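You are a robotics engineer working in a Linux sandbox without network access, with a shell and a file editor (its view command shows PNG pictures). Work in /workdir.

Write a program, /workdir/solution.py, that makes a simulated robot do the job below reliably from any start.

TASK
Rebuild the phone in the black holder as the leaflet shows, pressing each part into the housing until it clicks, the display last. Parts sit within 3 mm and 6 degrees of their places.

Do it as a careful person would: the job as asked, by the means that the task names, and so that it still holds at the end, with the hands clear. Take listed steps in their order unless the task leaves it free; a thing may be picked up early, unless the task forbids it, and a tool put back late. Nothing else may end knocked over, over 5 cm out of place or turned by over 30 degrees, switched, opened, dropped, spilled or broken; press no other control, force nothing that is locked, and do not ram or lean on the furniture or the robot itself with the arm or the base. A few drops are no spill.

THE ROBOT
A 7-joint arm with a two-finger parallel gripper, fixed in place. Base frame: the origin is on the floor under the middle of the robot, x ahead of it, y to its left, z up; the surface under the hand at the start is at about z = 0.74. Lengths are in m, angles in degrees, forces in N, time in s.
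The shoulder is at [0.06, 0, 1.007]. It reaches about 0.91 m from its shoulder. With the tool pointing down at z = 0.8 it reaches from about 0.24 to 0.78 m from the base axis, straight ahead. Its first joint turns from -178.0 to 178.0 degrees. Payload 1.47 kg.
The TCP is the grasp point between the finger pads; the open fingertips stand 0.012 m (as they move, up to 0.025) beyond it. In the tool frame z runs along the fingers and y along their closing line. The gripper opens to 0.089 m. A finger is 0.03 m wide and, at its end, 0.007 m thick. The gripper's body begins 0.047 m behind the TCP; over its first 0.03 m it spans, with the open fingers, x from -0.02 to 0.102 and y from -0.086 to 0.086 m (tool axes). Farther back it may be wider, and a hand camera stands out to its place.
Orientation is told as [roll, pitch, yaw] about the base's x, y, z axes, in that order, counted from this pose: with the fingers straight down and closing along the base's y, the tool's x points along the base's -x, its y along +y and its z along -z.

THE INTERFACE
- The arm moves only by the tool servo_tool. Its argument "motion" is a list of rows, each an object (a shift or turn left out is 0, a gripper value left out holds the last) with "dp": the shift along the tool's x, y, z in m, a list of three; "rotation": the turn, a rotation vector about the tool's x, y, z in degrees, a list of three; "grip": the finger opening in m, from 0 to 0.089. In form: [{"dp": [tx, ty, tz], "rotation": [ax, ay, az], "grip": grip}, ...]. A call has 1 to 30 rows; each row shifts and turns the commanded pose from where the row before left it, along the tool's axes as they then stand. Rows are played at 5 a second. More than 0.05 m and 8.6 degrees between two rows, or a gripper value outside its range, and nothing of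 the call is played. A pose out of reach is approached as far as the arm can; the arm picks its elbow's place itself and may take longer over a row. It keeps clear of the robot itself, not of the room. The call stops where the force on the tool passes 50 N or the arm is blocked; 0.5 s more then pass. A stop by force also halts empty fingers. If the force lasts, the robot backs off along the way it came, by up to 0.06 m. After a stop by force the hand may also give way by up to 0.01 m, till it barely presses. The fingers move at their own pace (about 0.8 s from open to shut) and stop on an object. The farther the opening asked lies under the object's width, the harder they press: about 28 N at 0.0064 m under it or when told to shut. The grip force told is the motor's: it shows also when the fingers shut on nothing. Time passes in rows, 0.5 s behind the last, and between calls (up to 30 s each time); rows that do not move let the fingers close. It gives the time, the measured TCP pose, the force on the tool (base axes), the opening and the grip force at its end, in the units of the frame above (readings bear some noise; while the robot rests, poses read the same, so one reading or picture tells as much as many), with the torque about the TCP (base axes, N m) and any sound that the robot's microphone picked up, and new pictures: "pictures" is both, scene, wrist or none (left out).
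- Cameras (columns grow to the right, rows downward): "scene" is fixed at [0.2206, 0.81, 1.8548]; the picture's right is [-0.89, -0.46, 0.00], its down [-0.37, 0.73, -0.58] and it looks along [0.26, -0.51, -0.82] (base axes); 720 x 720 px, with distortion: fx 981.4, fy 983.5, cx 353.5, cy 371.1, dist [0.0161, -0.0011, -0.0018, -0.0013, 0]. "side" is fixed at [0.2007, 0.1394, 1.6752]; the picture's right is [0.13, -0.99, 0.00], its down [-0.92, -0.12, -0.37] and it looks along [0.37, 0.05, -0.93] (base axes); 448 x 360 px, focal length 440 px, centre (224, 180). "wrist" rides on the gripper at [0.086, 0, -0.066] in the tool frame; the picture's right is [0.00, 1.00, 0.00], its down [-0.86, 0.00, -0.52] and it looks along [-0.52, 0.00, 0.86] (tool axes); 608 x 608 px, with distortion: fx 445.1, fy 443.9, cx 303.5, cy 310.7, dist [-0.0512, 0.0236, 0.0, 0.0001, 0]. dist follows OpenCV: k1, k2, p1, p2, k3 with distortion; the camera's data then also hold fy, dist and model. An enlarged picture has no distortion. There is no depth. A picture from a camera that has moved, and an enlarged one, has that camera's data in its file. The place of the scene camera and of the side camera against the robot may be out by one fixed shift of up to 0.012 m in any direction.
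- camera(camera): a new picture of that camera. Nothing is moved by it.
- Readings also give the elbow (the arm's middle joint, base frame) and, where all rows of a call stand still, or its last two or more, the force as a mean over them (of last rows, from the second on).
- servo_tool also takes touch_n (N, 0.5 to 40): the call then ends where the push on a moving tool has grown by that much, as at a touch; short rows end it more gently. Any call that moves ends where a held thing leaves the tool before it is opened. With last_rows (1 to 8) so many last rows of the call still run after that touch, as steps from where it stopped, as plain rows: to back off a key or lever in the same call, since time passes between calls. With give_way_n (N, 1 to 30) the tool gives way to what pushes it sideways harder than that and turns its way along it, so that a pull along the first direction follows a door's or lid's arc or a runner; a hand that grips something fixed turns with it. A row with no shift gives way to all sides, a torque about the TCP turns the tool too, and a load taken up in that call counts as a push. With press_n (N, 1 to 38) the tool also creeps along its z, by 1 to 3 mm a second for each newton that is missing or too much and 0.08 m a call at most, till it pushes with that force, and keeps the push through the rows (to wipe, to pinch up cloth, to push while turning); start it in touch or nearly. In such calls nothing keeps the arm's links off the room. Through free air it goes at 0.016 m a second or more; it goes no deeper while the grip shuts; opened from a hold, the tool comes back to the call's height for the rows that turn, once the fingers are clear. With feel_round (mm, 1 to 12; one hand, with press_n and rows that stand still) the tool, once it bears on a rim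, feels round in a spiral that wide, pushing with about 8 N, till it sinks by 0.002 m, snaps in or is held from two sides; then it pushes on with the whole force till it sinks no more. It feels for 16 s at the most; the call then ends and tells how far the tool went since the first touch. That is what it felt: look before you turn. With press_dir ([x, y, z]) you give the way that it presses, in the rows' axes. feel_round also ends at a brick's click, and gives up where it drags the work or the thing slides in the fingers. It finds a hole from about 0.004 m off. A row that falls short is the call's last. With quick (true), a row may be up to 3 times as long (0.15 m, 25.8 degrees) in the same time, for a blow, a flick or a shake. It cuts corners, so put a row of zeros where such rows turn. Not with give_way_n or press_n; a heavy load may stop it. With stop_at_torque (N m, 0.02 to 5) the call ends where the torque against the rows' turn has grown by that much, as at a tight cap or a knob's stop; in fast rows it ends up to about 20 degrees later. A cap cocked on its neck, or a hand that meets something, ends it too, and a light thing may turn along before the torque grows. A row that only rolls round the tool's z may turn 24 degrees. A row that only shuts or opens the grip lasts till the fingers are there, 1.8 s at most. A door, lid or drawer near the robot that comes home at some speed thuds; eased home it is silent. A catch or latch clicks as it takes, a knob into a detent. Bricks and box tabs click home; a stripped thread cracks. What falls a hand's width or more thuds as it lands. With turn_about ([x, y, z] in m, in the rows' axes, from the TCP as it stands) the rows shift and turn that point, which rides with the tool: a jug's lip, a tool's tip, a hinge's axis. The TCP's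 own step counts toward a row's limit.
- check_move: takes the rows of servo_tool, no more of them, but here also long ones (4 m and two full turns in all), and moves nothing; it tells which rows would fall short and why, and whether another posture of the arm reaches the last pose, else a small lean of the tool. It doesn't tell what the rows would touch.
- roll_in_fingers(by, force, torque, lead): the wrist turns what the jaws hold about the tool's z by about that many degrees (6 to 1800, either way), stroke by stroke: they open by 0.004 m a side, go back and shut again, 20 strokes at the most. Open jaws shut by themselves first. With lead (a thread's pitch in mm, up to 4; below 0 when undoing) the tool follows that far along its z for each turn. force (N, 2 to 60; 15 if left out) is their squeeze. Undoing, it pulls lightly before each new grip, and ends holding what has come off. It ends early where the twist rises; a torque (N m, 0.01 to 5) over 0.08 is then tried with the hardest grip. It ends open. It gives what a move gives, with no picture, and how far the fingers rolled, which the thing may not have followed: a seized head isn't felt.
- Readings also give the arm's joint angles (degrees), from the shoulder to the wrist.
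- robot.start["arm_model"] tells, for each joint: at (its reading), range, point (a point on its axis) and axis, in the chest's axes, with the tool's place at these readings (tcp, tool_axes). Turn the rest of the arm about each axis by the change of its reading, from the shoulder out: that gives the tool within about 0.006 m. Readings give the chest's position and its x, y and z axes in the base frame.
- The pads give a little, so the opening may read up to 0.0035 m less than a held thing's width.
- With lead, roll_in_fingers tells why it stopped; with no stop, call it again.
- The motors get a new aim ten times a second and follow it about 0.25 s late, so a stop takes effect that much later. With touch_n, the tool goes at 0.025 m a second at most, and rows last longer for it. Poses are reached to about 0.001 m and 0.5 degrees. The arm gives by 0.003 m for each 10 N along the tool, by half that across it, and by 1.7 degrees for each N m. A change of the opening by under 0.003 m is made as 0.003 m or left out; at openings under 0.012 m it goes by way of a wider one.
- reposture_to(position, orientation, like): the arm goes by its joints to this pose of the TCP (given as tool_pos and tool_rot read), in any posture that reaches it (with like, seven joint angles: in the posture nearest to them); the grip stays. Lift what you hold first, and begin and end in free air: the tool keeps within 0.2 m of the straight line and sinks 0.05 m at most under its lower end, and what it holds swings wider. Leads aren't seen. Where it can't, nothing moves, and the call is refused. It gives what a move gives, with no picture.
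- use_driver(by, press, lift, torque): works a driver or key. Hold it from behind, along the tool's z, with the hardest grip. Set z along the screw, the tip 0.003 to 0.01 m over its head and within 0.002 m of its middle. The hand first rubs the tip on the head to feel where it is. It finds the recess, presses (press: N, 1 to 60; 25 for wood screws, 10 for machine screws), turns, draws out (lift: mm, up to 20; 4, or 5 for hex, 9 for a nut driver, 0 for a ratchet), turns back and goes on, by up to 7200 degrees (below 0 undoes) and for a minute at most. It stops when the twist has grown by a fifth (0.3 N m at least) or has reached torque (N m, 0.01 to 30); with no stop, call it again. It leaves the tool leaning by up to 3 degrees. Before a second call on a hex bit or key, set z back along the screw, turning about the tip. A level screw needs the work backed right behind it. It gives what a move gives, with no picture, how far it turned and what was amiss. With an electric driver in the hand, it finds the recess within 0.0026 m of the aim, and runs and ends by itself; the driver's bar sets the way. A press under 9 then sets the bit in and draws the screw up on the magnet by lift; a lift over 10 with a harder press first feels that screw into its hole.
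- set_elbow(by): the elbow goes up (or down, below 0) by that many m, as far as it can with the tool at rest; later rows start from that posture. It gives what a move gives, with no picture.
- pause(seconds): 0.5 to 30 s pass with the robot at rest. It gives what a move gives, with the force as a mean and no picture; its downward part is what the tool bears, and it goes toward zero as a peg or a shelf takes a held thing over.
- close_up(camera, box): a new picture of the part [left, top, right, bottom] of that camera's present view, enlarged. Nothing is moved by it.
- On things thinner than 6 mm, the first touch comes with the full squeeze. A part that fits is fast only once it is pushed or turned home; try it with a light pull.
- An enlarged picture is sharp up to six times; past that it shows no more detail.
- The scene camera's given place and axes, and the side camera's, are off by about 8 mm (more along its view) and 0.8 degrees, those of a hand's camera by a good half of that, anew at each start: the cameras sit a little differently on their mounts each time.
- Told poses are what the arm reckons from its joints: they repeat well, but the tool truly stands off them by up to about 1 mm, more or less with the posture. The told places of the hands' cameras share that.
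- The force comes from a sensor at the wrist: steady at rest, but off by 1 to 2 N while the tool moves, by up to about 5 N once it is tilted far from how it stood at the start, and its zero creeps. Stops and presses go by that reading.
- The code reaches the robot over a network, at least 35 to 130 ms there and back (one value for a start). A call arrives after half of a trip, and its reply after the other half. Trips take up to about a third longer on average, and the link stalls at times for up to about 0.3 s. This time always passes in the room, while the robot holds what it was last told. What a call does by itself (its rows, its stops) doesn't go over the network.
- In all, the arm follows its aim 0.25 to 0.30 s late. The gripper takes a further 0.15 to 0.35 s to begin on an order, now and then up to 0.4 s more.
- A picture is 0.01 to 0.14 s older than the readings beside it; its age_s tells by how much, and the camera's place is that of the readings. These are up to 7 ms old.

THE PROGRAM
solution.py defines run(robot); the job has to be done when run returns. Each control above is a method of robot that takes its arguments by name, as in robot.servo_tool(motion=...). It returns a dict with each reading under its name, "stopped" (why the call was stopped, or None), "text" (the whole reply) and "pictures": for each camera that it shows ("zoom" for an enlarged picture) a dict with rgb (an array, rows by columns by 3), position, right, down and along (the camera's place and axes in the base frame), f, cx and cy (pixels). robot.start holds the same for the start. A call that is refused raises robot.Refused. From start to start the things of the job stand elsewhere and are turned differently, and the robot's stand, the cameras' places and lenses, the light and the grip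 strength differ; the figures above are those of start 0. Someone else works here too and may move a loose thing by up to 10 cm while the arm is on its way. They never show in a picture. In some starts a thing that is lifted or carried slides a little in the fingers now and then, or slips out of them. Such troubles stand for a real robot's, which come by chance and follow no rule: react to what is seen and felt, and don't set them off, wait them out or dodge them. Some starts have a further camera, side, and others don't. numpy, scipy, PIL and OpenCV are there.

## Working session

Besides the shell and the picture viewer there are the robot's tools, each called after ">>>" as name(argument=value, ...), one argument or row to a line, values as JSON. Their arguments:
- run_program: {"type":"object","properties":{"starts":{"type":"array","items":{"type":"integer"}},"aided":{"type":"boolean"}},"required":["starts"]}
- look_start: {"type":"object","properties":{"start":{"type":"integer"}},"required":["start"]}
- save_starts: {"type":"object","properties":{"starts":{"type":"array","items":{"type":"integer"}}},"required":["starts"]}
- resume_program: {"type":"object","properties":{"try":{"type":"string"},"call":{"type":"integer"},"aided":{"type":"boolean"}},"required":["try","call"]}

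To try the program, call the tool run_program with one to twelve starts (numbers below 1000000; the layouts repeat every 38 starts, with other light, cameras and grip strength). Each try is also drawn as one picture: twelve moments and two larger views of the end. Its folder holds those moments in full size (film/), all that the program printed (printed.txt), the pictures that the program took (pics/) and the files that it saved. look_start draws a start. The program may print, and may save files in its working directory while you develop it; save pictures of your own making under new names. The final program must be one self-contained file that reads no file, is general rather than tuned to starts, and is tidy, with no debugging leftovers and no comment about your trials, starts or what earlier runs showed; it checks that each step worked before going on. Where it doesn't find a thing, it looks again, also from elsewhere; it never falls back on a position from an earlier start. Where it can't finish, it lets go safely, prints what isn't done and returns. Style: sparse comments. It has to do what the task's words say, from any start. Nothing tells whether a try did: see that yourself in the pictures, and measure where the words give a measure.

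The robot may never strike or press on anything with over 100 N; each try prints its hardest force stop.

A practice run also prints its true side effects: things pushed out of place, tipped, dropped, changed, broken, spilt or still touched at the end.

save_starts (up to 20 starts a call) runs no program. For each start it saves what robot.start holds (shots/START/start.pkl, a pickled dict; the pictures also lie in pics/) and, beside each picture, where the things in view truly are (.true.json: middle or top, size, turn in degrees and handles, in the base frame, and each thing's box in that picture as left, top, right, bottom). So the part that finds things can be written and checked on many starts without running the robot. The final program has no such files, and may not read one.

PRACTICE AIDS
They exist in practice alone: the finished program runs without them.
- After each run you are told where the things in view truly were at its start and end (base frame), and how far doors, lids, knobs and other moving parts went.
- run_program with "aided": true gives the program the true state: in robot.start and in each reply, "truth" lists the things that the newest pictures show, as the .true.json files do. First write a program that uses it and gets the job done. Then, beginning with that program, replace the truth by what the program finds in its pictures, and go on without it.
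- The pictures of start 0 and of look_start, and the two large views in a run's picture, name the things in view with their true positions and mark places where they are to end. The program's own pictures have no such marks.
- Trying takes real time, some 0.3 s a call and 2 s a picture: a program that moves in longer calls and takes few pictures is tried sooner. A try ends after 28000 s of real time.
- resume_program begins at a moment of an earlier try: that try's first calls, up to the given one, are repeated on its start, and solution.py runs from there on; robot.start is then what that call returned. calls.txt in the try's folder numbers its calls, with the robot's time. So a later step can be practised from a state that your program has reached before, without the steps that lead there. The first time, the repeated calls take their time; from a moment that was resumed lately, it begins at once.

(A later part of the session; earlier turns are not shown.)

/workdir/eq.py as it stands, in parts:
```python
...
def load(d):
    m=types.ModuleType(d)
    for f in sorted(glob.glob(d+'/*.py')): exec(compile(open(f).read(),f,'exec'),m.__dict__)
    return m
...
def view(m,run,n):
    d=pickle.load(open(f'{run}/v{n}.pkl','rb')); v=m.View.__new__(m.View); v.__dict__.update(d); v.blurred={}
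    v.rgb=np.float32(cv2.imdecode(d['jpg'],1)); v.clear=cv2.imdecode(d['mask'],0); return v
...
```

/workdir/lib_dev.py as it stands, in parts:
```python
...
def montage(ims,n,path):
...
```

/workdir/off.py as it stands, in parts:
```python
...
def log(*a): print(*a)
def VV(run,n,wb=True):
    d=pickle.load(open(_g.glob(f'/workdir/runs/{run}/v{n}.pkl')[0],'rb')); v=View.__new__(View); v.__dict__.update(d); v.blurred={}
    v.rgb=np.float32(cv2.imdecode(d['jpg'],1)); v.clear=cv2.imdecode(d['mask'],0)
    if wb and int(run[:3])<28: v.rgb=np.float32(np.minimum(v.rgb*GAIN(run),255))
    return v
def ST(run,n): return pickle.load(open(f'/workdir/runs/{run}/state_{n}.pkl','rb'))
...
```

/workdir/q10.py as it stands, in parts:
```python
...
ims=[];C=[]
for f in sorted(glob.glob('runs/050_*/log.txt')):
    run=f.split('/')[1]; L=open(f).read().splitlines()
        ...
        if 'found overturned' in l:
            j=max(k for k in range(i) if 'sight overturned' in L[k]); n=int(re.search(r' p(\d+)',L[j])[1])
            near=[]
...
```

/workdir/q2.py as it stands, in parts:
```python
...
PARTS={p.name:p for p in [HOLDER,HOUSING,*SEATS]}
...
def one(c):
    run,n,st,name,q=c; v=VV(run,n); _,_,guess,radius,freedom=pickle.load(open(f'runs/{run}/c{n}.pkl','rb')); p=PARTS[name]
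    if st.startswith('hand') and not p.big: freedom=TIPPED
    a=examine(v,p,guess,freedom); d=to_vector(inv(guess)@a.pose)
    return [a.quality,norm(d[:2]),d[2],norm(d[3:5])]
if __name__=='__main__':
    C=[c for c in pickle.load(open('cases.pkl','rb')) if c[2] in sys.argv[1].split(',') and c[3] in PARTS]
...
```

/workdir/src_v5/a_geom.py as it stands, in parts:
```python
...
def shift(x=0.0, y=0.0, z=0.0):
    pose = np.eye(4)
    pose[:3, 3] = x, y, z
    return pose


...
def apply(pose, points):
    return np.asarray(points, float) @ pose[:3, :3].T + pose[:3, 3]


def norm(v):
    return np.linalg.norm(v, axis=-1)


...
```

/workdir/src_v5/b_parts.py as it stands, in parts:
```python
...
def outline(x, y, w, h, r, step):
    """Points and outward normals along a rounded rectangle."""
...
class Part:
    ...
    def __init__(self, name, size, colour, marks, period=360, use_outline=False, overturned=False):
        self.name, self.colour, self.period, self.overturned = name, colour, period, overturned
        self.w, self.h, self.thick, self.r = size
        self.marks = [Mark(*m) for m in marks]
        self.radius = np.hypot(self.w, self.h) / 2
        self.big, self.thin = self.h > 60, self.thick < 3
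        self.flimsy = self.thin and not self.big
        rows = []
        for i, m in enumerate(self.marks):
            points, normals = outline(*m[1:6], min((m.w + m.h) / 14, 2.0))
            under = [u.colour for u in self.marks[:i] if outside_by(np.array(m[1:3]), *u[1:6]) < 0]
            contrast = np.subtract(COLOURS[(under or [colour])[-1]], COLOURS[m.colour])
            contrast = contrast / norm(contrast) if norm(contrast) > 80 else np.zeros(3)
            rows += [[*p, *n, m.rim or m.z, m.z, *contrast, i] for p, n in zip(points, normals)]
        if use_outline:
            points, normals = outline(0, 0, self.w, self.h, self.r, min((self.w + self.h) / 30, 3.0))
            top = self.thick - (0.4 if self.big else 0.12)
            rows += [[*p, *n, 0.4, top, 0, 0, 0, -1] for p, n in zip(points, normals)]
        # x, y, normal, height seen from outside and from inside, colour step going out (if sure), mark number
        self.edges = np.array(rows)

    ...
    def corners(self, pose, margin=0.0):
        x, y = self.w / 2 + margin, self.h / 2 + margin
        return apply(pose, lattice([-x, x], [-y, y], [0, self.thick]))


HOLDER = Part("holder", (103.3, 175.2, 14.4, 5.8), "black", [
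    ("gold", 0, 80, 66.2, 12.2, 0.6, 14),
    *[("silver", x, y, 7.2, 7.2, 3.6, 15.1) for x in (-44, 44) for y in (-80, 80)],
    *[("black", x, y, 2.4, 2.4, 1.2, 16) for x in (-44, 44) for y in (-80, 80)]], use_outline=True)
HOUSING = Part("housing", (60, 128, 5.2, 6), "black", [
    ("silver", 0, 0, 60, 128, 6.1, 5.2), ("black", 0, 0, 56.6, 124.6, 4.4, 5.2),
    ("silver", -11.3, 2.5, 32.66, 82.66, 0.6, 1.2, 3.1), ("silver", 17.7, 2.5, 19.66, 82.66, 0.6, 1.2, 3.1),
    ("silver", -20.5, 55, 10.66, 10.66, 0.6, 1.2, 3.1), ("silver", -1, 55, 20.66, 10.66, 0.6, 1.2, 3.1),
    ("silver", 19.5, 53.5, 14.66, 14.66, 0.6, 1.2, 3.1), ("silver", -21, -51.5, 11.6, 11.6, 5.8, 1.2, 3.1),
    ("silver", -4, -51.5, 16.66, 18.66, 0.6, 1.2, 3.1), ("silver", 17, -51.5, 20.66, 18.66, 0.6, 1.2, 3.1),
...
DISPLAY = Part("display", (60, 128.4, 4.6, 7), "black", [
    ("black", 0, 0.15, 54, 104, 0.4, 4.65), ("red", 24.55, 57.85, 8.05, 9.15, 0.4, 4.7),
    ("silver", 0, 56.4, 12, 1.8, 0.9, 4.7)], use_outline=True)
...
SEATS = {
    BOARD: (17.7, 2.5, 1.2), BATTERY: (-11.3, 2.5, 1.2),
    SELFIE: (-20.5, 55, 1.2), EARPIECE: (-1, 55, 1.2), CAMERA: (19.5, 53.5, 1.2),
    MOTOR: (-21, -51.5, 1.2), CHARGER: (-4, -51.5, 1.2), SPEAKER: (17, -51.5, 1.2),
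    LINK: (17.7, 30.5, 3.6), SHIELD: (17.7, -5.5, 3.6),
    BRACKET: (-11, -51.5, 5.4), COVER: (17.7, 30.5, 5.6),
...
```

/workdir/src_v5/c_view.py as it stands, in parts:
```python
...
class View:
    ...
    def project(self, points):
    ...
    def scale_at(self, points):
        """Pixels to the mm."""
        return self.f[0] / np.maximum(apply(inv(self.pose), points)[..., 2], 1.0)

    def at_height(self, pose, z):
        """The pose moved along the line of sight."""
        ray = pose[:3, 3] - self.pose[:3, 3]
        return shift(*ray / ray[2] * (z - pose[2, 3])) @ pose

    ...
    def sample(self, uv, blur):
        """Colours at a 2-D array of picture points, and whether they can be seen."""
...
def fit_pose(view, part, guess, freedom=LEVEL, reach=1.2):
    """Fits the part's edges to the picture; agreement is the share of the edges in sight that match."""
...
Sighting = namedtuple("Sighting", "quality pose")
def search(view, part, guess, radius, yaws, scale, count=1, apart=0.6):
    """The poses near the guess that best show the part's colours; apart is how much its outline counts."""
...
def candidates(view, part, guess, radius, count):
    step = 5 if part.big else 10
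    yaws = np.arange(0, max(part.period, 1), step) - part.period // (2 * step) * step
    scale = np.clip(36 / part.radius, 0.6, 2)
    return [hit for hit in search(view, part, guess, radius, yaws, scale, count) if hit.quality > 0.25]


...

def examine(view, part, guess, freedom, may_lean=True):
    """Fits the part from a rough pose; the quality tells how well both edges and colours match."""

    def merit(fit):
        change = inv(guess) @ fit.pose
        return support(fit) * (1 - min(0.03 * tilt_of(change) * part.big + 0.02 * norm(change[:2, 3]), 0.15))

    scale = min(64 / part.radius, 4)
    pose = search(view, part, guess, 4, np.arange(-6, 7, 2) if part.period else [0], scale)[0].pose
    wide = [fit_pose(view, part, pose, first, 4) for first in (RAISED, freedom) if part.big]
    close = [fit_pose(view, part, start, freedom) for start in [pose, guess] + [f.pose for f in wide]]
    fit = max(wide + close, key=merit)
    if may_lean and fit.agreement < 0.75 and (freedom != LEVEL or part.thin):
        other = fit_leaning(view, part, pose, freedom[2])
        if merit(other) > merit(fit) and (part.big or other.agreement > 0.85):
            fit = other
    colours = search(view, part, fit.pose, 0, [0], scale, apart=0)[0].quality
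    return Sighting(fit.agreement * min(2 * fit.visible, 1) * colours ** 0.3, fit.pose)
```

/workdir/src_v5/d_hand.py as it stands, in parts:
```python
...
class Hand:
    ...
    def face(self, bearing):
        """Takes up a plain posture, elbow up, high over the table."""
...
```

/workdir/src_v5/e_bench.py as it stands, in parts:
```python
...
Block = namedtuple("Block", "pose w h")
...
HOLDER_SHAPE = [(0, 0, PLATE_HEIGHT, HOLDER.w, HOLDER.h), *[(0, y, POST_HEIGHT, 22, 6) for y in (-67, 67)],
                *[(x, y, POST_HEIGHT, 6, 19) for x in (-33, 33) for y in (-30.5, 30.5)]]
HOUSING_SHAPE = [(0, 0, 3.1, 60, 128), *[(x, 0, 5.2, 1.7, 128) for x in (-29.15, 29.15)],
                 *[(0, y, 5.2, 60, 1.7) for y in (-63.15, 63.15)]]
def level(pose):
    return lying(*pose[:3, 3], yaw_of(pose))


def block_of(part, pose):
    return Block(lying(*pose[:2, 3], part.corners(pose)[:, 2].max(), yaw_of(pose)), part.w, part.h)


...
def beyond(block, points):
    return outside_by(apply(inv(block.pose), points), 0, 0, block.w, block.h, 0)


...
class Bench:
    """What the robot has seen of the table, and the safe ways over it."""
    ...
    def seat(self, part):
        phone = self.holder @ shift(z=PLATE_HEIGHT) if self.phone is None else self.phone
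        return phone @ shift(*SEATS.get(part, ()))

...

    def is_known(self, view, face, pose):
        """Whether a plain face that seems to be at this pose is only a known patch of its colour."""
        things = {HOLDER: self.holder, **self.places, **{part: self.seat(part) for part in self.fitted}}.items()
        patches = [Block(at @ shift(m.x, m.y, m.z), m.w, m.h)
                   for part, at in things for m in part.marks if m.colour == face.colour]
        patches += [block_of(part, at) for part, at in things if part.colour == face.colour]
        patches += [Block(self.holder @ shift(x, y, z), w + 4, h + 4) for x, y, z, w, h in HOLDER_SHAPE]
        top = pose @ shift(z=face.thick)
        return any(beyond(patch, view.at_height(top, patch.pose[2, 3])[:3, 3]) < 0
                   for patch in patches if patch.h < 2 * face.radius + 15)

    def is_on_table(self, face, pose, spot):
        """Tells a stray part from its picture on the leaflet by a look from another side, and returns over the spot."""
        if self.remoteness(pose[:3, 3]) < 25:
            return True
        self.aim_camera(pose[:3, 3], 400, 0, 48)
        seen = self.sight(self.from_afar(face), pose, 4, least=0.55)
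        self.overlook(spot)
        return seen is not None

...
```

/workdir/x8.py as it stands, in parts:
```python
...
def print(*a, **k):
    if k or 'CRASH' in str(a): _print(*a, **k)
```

View /workdir/m.png

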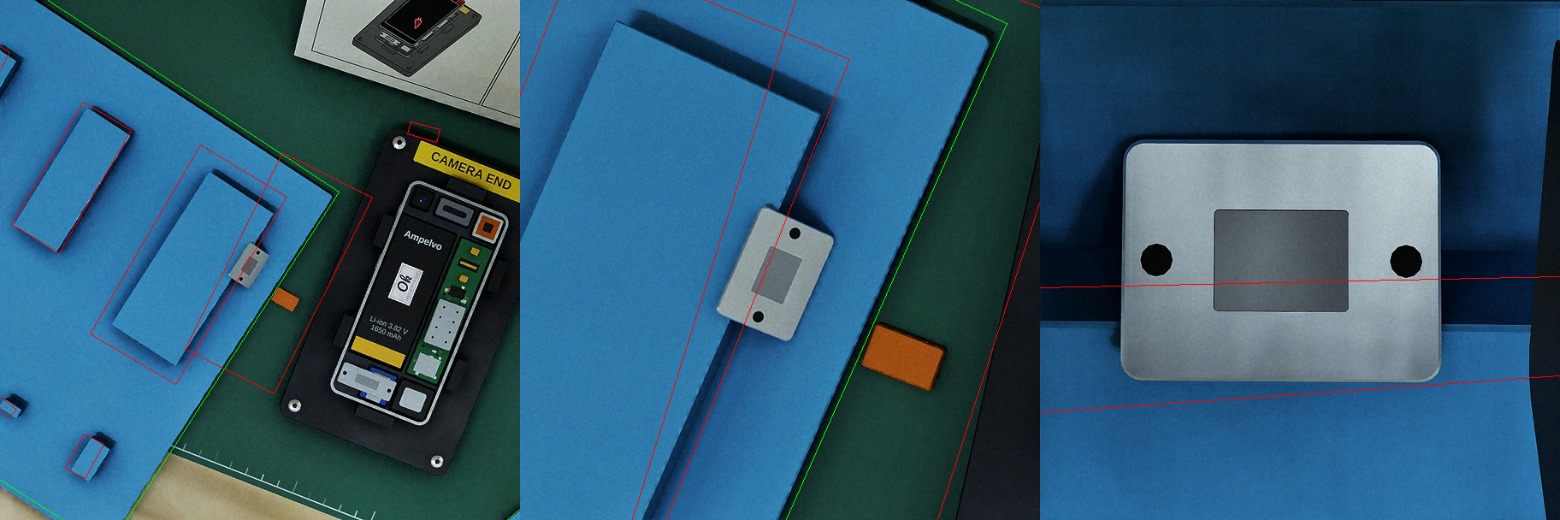

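```bash
cd /workdir && cp -r src src_v6pre && python - <<'E'
def edit(p,*pairs):
    s=open(p).read()
    for a,b in pairs:
        assert s.count(a)==1,(p,a); s=s.replace(a,b)
    open(p,'w').write(s)
edit('src/b_parts.py',
("        self.flimsy = self.thin and not self.big\n","        self.flimsy, self.blank = self.thin and not self.big, overturned and not self.big\n"),
("""            rows += [[*p, *n, 0.4, top, 0, 0, 0, -1] for p, n in zip(points, normals)]
""","""            # The edge that shows best on an underside is the inner one of its bevel.
            bevel, foot = (min(0.6, self.thick / 4), top) if self.blank else (0, 0.4)
            rows += [[*p, *n, foot, top, 0, 0, 0, -1] for p, n in zip(points - bevel * normals, normals)]
"""))
edit('src/c_view.py',
("""def examine(view""",'''def distinctness(view, part, pose):
    """How evenly a blank face is coloured, and along how much of its rim that colour ends."""
    rim, normals = outline(0, 0, part.w, part.h, part.r, 1)
    inner = [np.c_[(rim - 1.4 * normals) * share, [part.thick] * len(rim)] for share in (0.2, 0.6, 1)]
    outer = [np.c_[rim + normals * offset, [z] * len(rim)] for offset in (0.8, 1.6) for z in (0, part.thick)]
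    rgb = view.sample(view.project(apply(pose, inner + outer)), 1)[0]
    colour = np.median(rgb[:3], (0, 1))
    change = norm(rgb - colour) / (norm(colour) + 40)
    return (change[:3] < 0.18).mean() ** 2 * (np.median(change[3:], 0) > 0.1).mean()


def examine(view'''),
("""    wide = [fit_pose(view, part, pose, first, 4)""","""    if part.blank:
        # Its outline alone tells too little of its height and lean.
        poses = [fit_pose(view, part, pose).pose, pose]
        return max((Sighting(distinctness(view, part, at) * colouring(at), at) for at in poses), key=lambda s: s[0])
    wide = [fit_pose(view, part, pose, first, 4)"""),
("""    scale = min(64 / part.radius, 4)
    pose = search""","""    def colouring(at):
        return search(view, part, at, 0, [0], scale, apart=0)[0].quality ** 0.3

    scale = min(64 / part.radius, 4)
    pose = search"""),
("""    colours = search(view, part, fit.pose, 0, [0], scale, apart=0)[0].quality
    return Sighting(fit.agreement * min(2 * fit.visible, 1) * colours ** 0.3, fit.pose)""",
"""    return Sighting(fit.agreement * min(2 * fit.visible, 1) * colouring(fit.pose), fit.pose)"""))
E
cat > q13.py <<'E'
from q2 import *
C=pickle.load(open('ov.pkl','rb')); TRUE={1,2,3,4,6,7,8,9,11,36,37,38,39,40,45,46,47,48,49,50,51,52,55,56,57,58,60,61,62,63,64,65,68}
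def floor(run,x):
    S=ST(run,'battery'); bl=[Block(*t) for t in S['trays']]+[Block(p@shift(a,b,z),w,h) for p,sh in ((S['holder'],HOLDER_SHAPE[:1]),(S['phone'],HOUSING_SHAPE[:1])) for a,b,z,w,h in sh]+[block_of(DISPLAY,S['places']['display'])]
    return max([S['table']]+[b.pose[2,3] for b in bl if beyond(b,x)<0])
def one(c):
    k,run,n,far=c; v=VV(run,n); _,nm,guess,radius,freedom=pickle.load(open(f'runs/{run}/c{n}.pkl','rb')); p=PARTS[nm]
    guess=v.at_height(level(guess),floor(run,guess[:3,3]))
    found=[examine(v,p,guess,freedom)]
    if found[0].quality<.87: found+=[examine(v,p,h.pose,freedom) for h in candidates(v,p,guess,radius,2)]
    s=max(found,key=lambda f:f.quality)
    im=(255*(v.rgb/255)**.75).astype(np.uint8); u=v.project(s.pose[:3,3]+[0,0,p.thick]); r=int(v.scale_at(s.pose[:3,3])*(p.radius+5)*2)
    cv2.polylines(im,[v.project(p.corners(s.pose)[[1,3,7,5]]).astype(np.int32)],True,(255,0,255),1+r//150)
    im=cv2.resize(cv2.getRectSubPix(im,(r,r),(float(u[0]),float(u[1]))),(120,120),interpolation=cv2.INTER_AREA)
    cv2.putText(im,f'{k}{"f" if far else "n"} {s.quality:.2f}',(2,12),0,.45,(255,255,0),1)
    return s.quality,im
J=[(k,run,m,m==n) for k,(run,n,near) in enumerate(C) for m in [n]+near*(k in TRUE)]+[(68,'050_start66',175,True)]
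R=Pool(2).map(one,J)
print('false',[(j[0],round(float(r[0]),2)) for j,r in zip(J,R) if j[0] not in TRUE])
montage([r[1] for j,r in zip(J,R) if j[0] in TRUE],12,'m.png')
E
time python q13.py
```

```text
false [(0, 1.0), (5, 0.97), (10, 0.7), (12, 0.9), (13, 0.93), (14, 0.7), (15, 0.86), (16, 0.89), (17, 0.7), (18, 0.7), (19, 0.99), (20, 1.0), (21, 0.96), (22, 0.81), (23, 0.55), (24, 0.72), (25, 0.88), (26, 0.74), (27, 0.7), (28, 1.0), (29, 0.39), (30, 1.0), (31, 0.45), (32, 0.9), (33, 0.9), (34, 0.74), (35, 0.88), (41, 0.96), (42, 1.0), (43, 0.89), (44, 0.74), (53, 1.0), (54, 1.0), (59, 0.87), (66, 0.11), (67, 0.12)]
real	0m3.539s
user	0m5.681s
sys	0m0.355s
```

View /workdir/m.png

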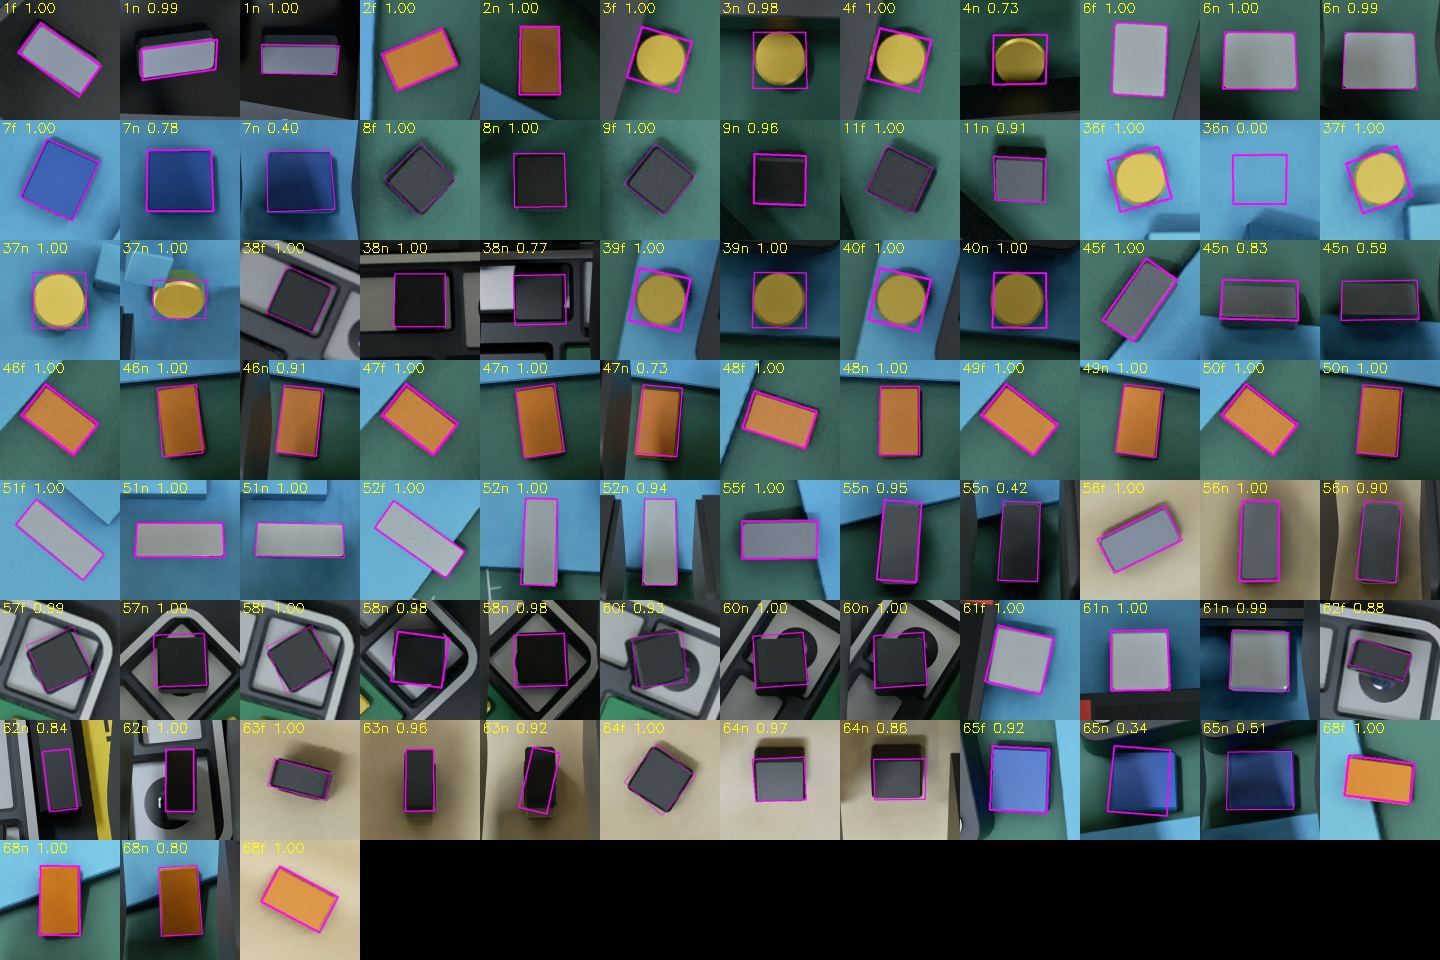

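```bash
cd /workdir && cat >> ed.py <<'E'

def edit(p,*pairs):
    s=open(p).read()
    for a,b in pairs:
        assert s.count(a)==1,(p,a); s=s.replace(a,b)
    open(p,'w').write(s)
E
python - <<'E'
from ed import edit
s=open('src/c_view.py').read(); a=s[s.index('def distinctness'):s.index('def examine')]
edit('src/c_view.py',(a,'''def distinctness(view, part, pose):
    """How smooth a blank face is, and along how much of its rim its colour ends."""
    rim, normals = outline(0, 0, part.w, part.h, part.r, 1)
    inner = [np.c_[(rim - 1.4 * normals) * share, [part.thick] * len(rim)] for share in (0.2, 0.4, 0.6, 0.8, 1)]
    outer = [np.c_[rim + normals * offset, [z] * len(rim)] for offset in (0.8, 1.6) for z in (0, part.thick)]
    inner, outer = (view.sample(view.project(apply(pose, rings)), 1)[0] for rings in (inner, outer))
    step = 0.1 * (norm(inner[-1]) + 40)
    return (norm(np.diff(inner, axis=0)) < step).mean() ** 3 * (np.median(norm(outer - inner[-1]), 0) > step).mean()


'''),
("""        poses = [fit_pose(view, part, pose).pose, pose]
        return max((Sighting(distinctness(view, part, at) * colouring(at), at) for at in poses), key=lambda s: s[0])
""","""        fits = [fit_pose(view, part, start) for start in (pose, guess)]
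        pose = max(fits, key=lambda fit: fit.agreement + 2 * distinctness(view, part, fit.pose)).pose
        return Sighting(distinctness(view, part, pose) * colouring(pose), pose)
"""))
s=open('src/e_bench.py').read(); a=s[s.index('    def is_known'):s.index('    def is_on_table')]
edit('src/e_bench.py',(a,'''    def is_known(self, view, face, pose):
        """Whether the outline of a plain face that seems to be at this pose is made of known edges."""
        things = {HOLDER: self.holder, **{part: self.seat(part) for part in [HOUSING, *self.fitted]}, **self.places}
        patches = [Block(at @ shift(m.x, m.y, m.z), m.w, m.h) for part, at in things.items() for m in part.marks]
        patches += [block_of(part, at) for part, at in things.items()] + [Block(self.holder, HOLDER.w, HOLDER.h)]
        patches += [Block(self.holder @ shift(x, y, z), w, h) for x, y, z, w, h in HOLDER_SHAPE]
        rim = np.insert(outline(0, 0, face.w, face.h, face.r, 1)[0], 2, 0, axis=1)
        top = pose @ shift(z=face.thick)
        gaps = [abs(beyond(patch, apply(view.at_height(top, patch.pose[2, 3]), rim))) for patch in patches]
        self.framed = (np.min(gaps, 0) < 1.2).mean()  #DEV
        return (np.min(gaps, 0) < 1.2).mean() > 0.7

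'''))
E
cat > q14.py <<'E'
from q2 import *
import glob
def bench(run,sec):
    S=ST(run,sec.replace(' ','_')); b=Bench.__new__(Bench); A={p.name:p for p in [HOUSING,*SEATS]}
    b.__dict__.update(S); b.trays=[Block(*t) for t in S['trays']]; b.pedestals={} if 'pedestals.values' in open('src/e_bench.py').read() else []; b.unnamed=[]
    b.places={A[k]:v for k,v in S['places'].items() if k!=sec}; b.fitted=[A[k] for k in S['fitted']]; return b
J=[]
for f in sorted(glob.glob('runs/050_*/log.txt')):
    run=f.split('/')[1]
    for l in open(f):
        if '=====' in l: sec=l.split('===== ')[1].strip()
        if 'sight overturned' in l: J.append((run,sec,int(re.search(r' p(\d+)',l)[1])))
def one(c):
    run,sec,n=c; _,nm,guess,radius,freedom=pickle.load(open(f'runs/{run}/c{n}.pkl','rb')); p=PARTS[nm]
    if radius!=5 or p.big: return None
    v=VV(run,n); b=bench(run,sec)
    guess=v.at_height(level(guess),b.floor(p,guess))
    found=[examine(v,p,guess,freedom)]
    if found[0].quality<.87: found+=[examine(v,p,h.pose,freedom) for h in candidates(v,p,guess,radius,2)]
    s=max(found,key=lambda f:f.quality); b.is_known(v,p,s.pose)
    im=(255*(v.rgb/255)**.75).astype(np.uint8); u=v.project(s.pose[:3,3]+[0,0,p.thick]); r=int(v.scale_at(s.pose[:3,3])*(p.radius+7)*2)
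    cv2.polylines(im,[v.project(p.corners(s.pose)[[1,3,7,5]]).astype(np.int32)],True,(255,0,255),1+r//150)
    im=cv2.resize(cv2.getRectSubPix(im,(r,r),(float(u[0]),float(u[1]))),(100,100),interpolation=cv2.INTER_AREA)
    cv2.putText(im,f'{s.quality:.2f} {b.framed:.2f}',(2,11),0,.42,(255,255,0),1); cv2.putText(im,f'{p.name[11:15]} {fit_pose(v,p,s.pose).agreement:.2f}',(2,96),0,.42,(255,255,0),1)
    return s.quality,b.framed,im,(run,sec,nm,tuple((s.pose[:2,3]/6).round()))
if __name__=='__main__':
    R=[r for r in Pool(2).map(one,J) if r]; print(len(R),np.histogram([r[0] for r in R],[0,.5,.6,.7,.8,.85,.9,.95,2])[0])
    U={r[3]:r for r in sorted(R,key=lambda r:r[0]) if r[0]>.8}; print(len(U))
    montage([r[2] for r in sorted(U.values(),key=lambda r:(r[1]>0.3)*r[1]*100-r[0])],15,'m.png')
E
python q13.py; cp m.png m2.png; time python q14.py
```

```text
false [(0, 1.0), (5, 0.95), (10, 0.74), (12, 0.77), (13, 0.86), (14, 0.7), (15, 0.86), (16, 0.88), (17, 0.7), (18, 0.74), (19, 0.98), (20, 0.99), (21, 0.96), (22, 0.98), (23, 0.28), (24, 0.67), (25, 0.79), (26, 0.98), (27, 0.65), (28, 0.94), (29, 0.48), (30, 0.94), (31, 0.49), (32, 0.76), (33, 0.76), (34, 0.68), (35, 0.87), (41, 0.96), (42, 1.0), (43, 0.74), (44, 0.68), (53, 1.0), (54, 1.0), (59, 0.71), (66, 0.08), (67, 0.07)]multiprocessing.pool.RemoteTraceback: 
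"""
Traceback (most recent call last):
  File "/workdir/q14.py", line 17, in one
    guess=v.at_height(level(guess),b.floor(p,guess))
                                   ~~~~~~~^^^^^^^^^
  File "/workdir/src/e_bench.py", line 82, in floor
    return which(self.ground(apply(pose, lattice([-2, 2], [-2, 2], [0])), part))
                 ~~~~~~~~~~~^^^^^^^^^^^^^^^^^^^^^^^^^^^^^^^^^^^^^^^^^^^^^^^^^^^
  File "/workdir/src/e_bench.py", line 78, in ground
    for block in self.blocks(without)], 0)
                 ~~~~~~~~~~~^^^^^^^^^
TypeError: 'list' object is not callable
"""

The above exception was the direct cause of the following exception:

Traceback (most recent call last):
  File "/workdir/q14.py", line 27, in <module>
    R=[r for r in Pool(2).map(one,J) if r]; print(len(R),np.histogram([r[0] for r in R],[0,.5,.6,.7,.8,.85,.9,.95,2])[0])
                  ~~~~~~~~~~~^^^^^^^
TypeError: 'list' object is not callable

real	0m0.433s
user	0m0.551s
sys	0m0.081s
```

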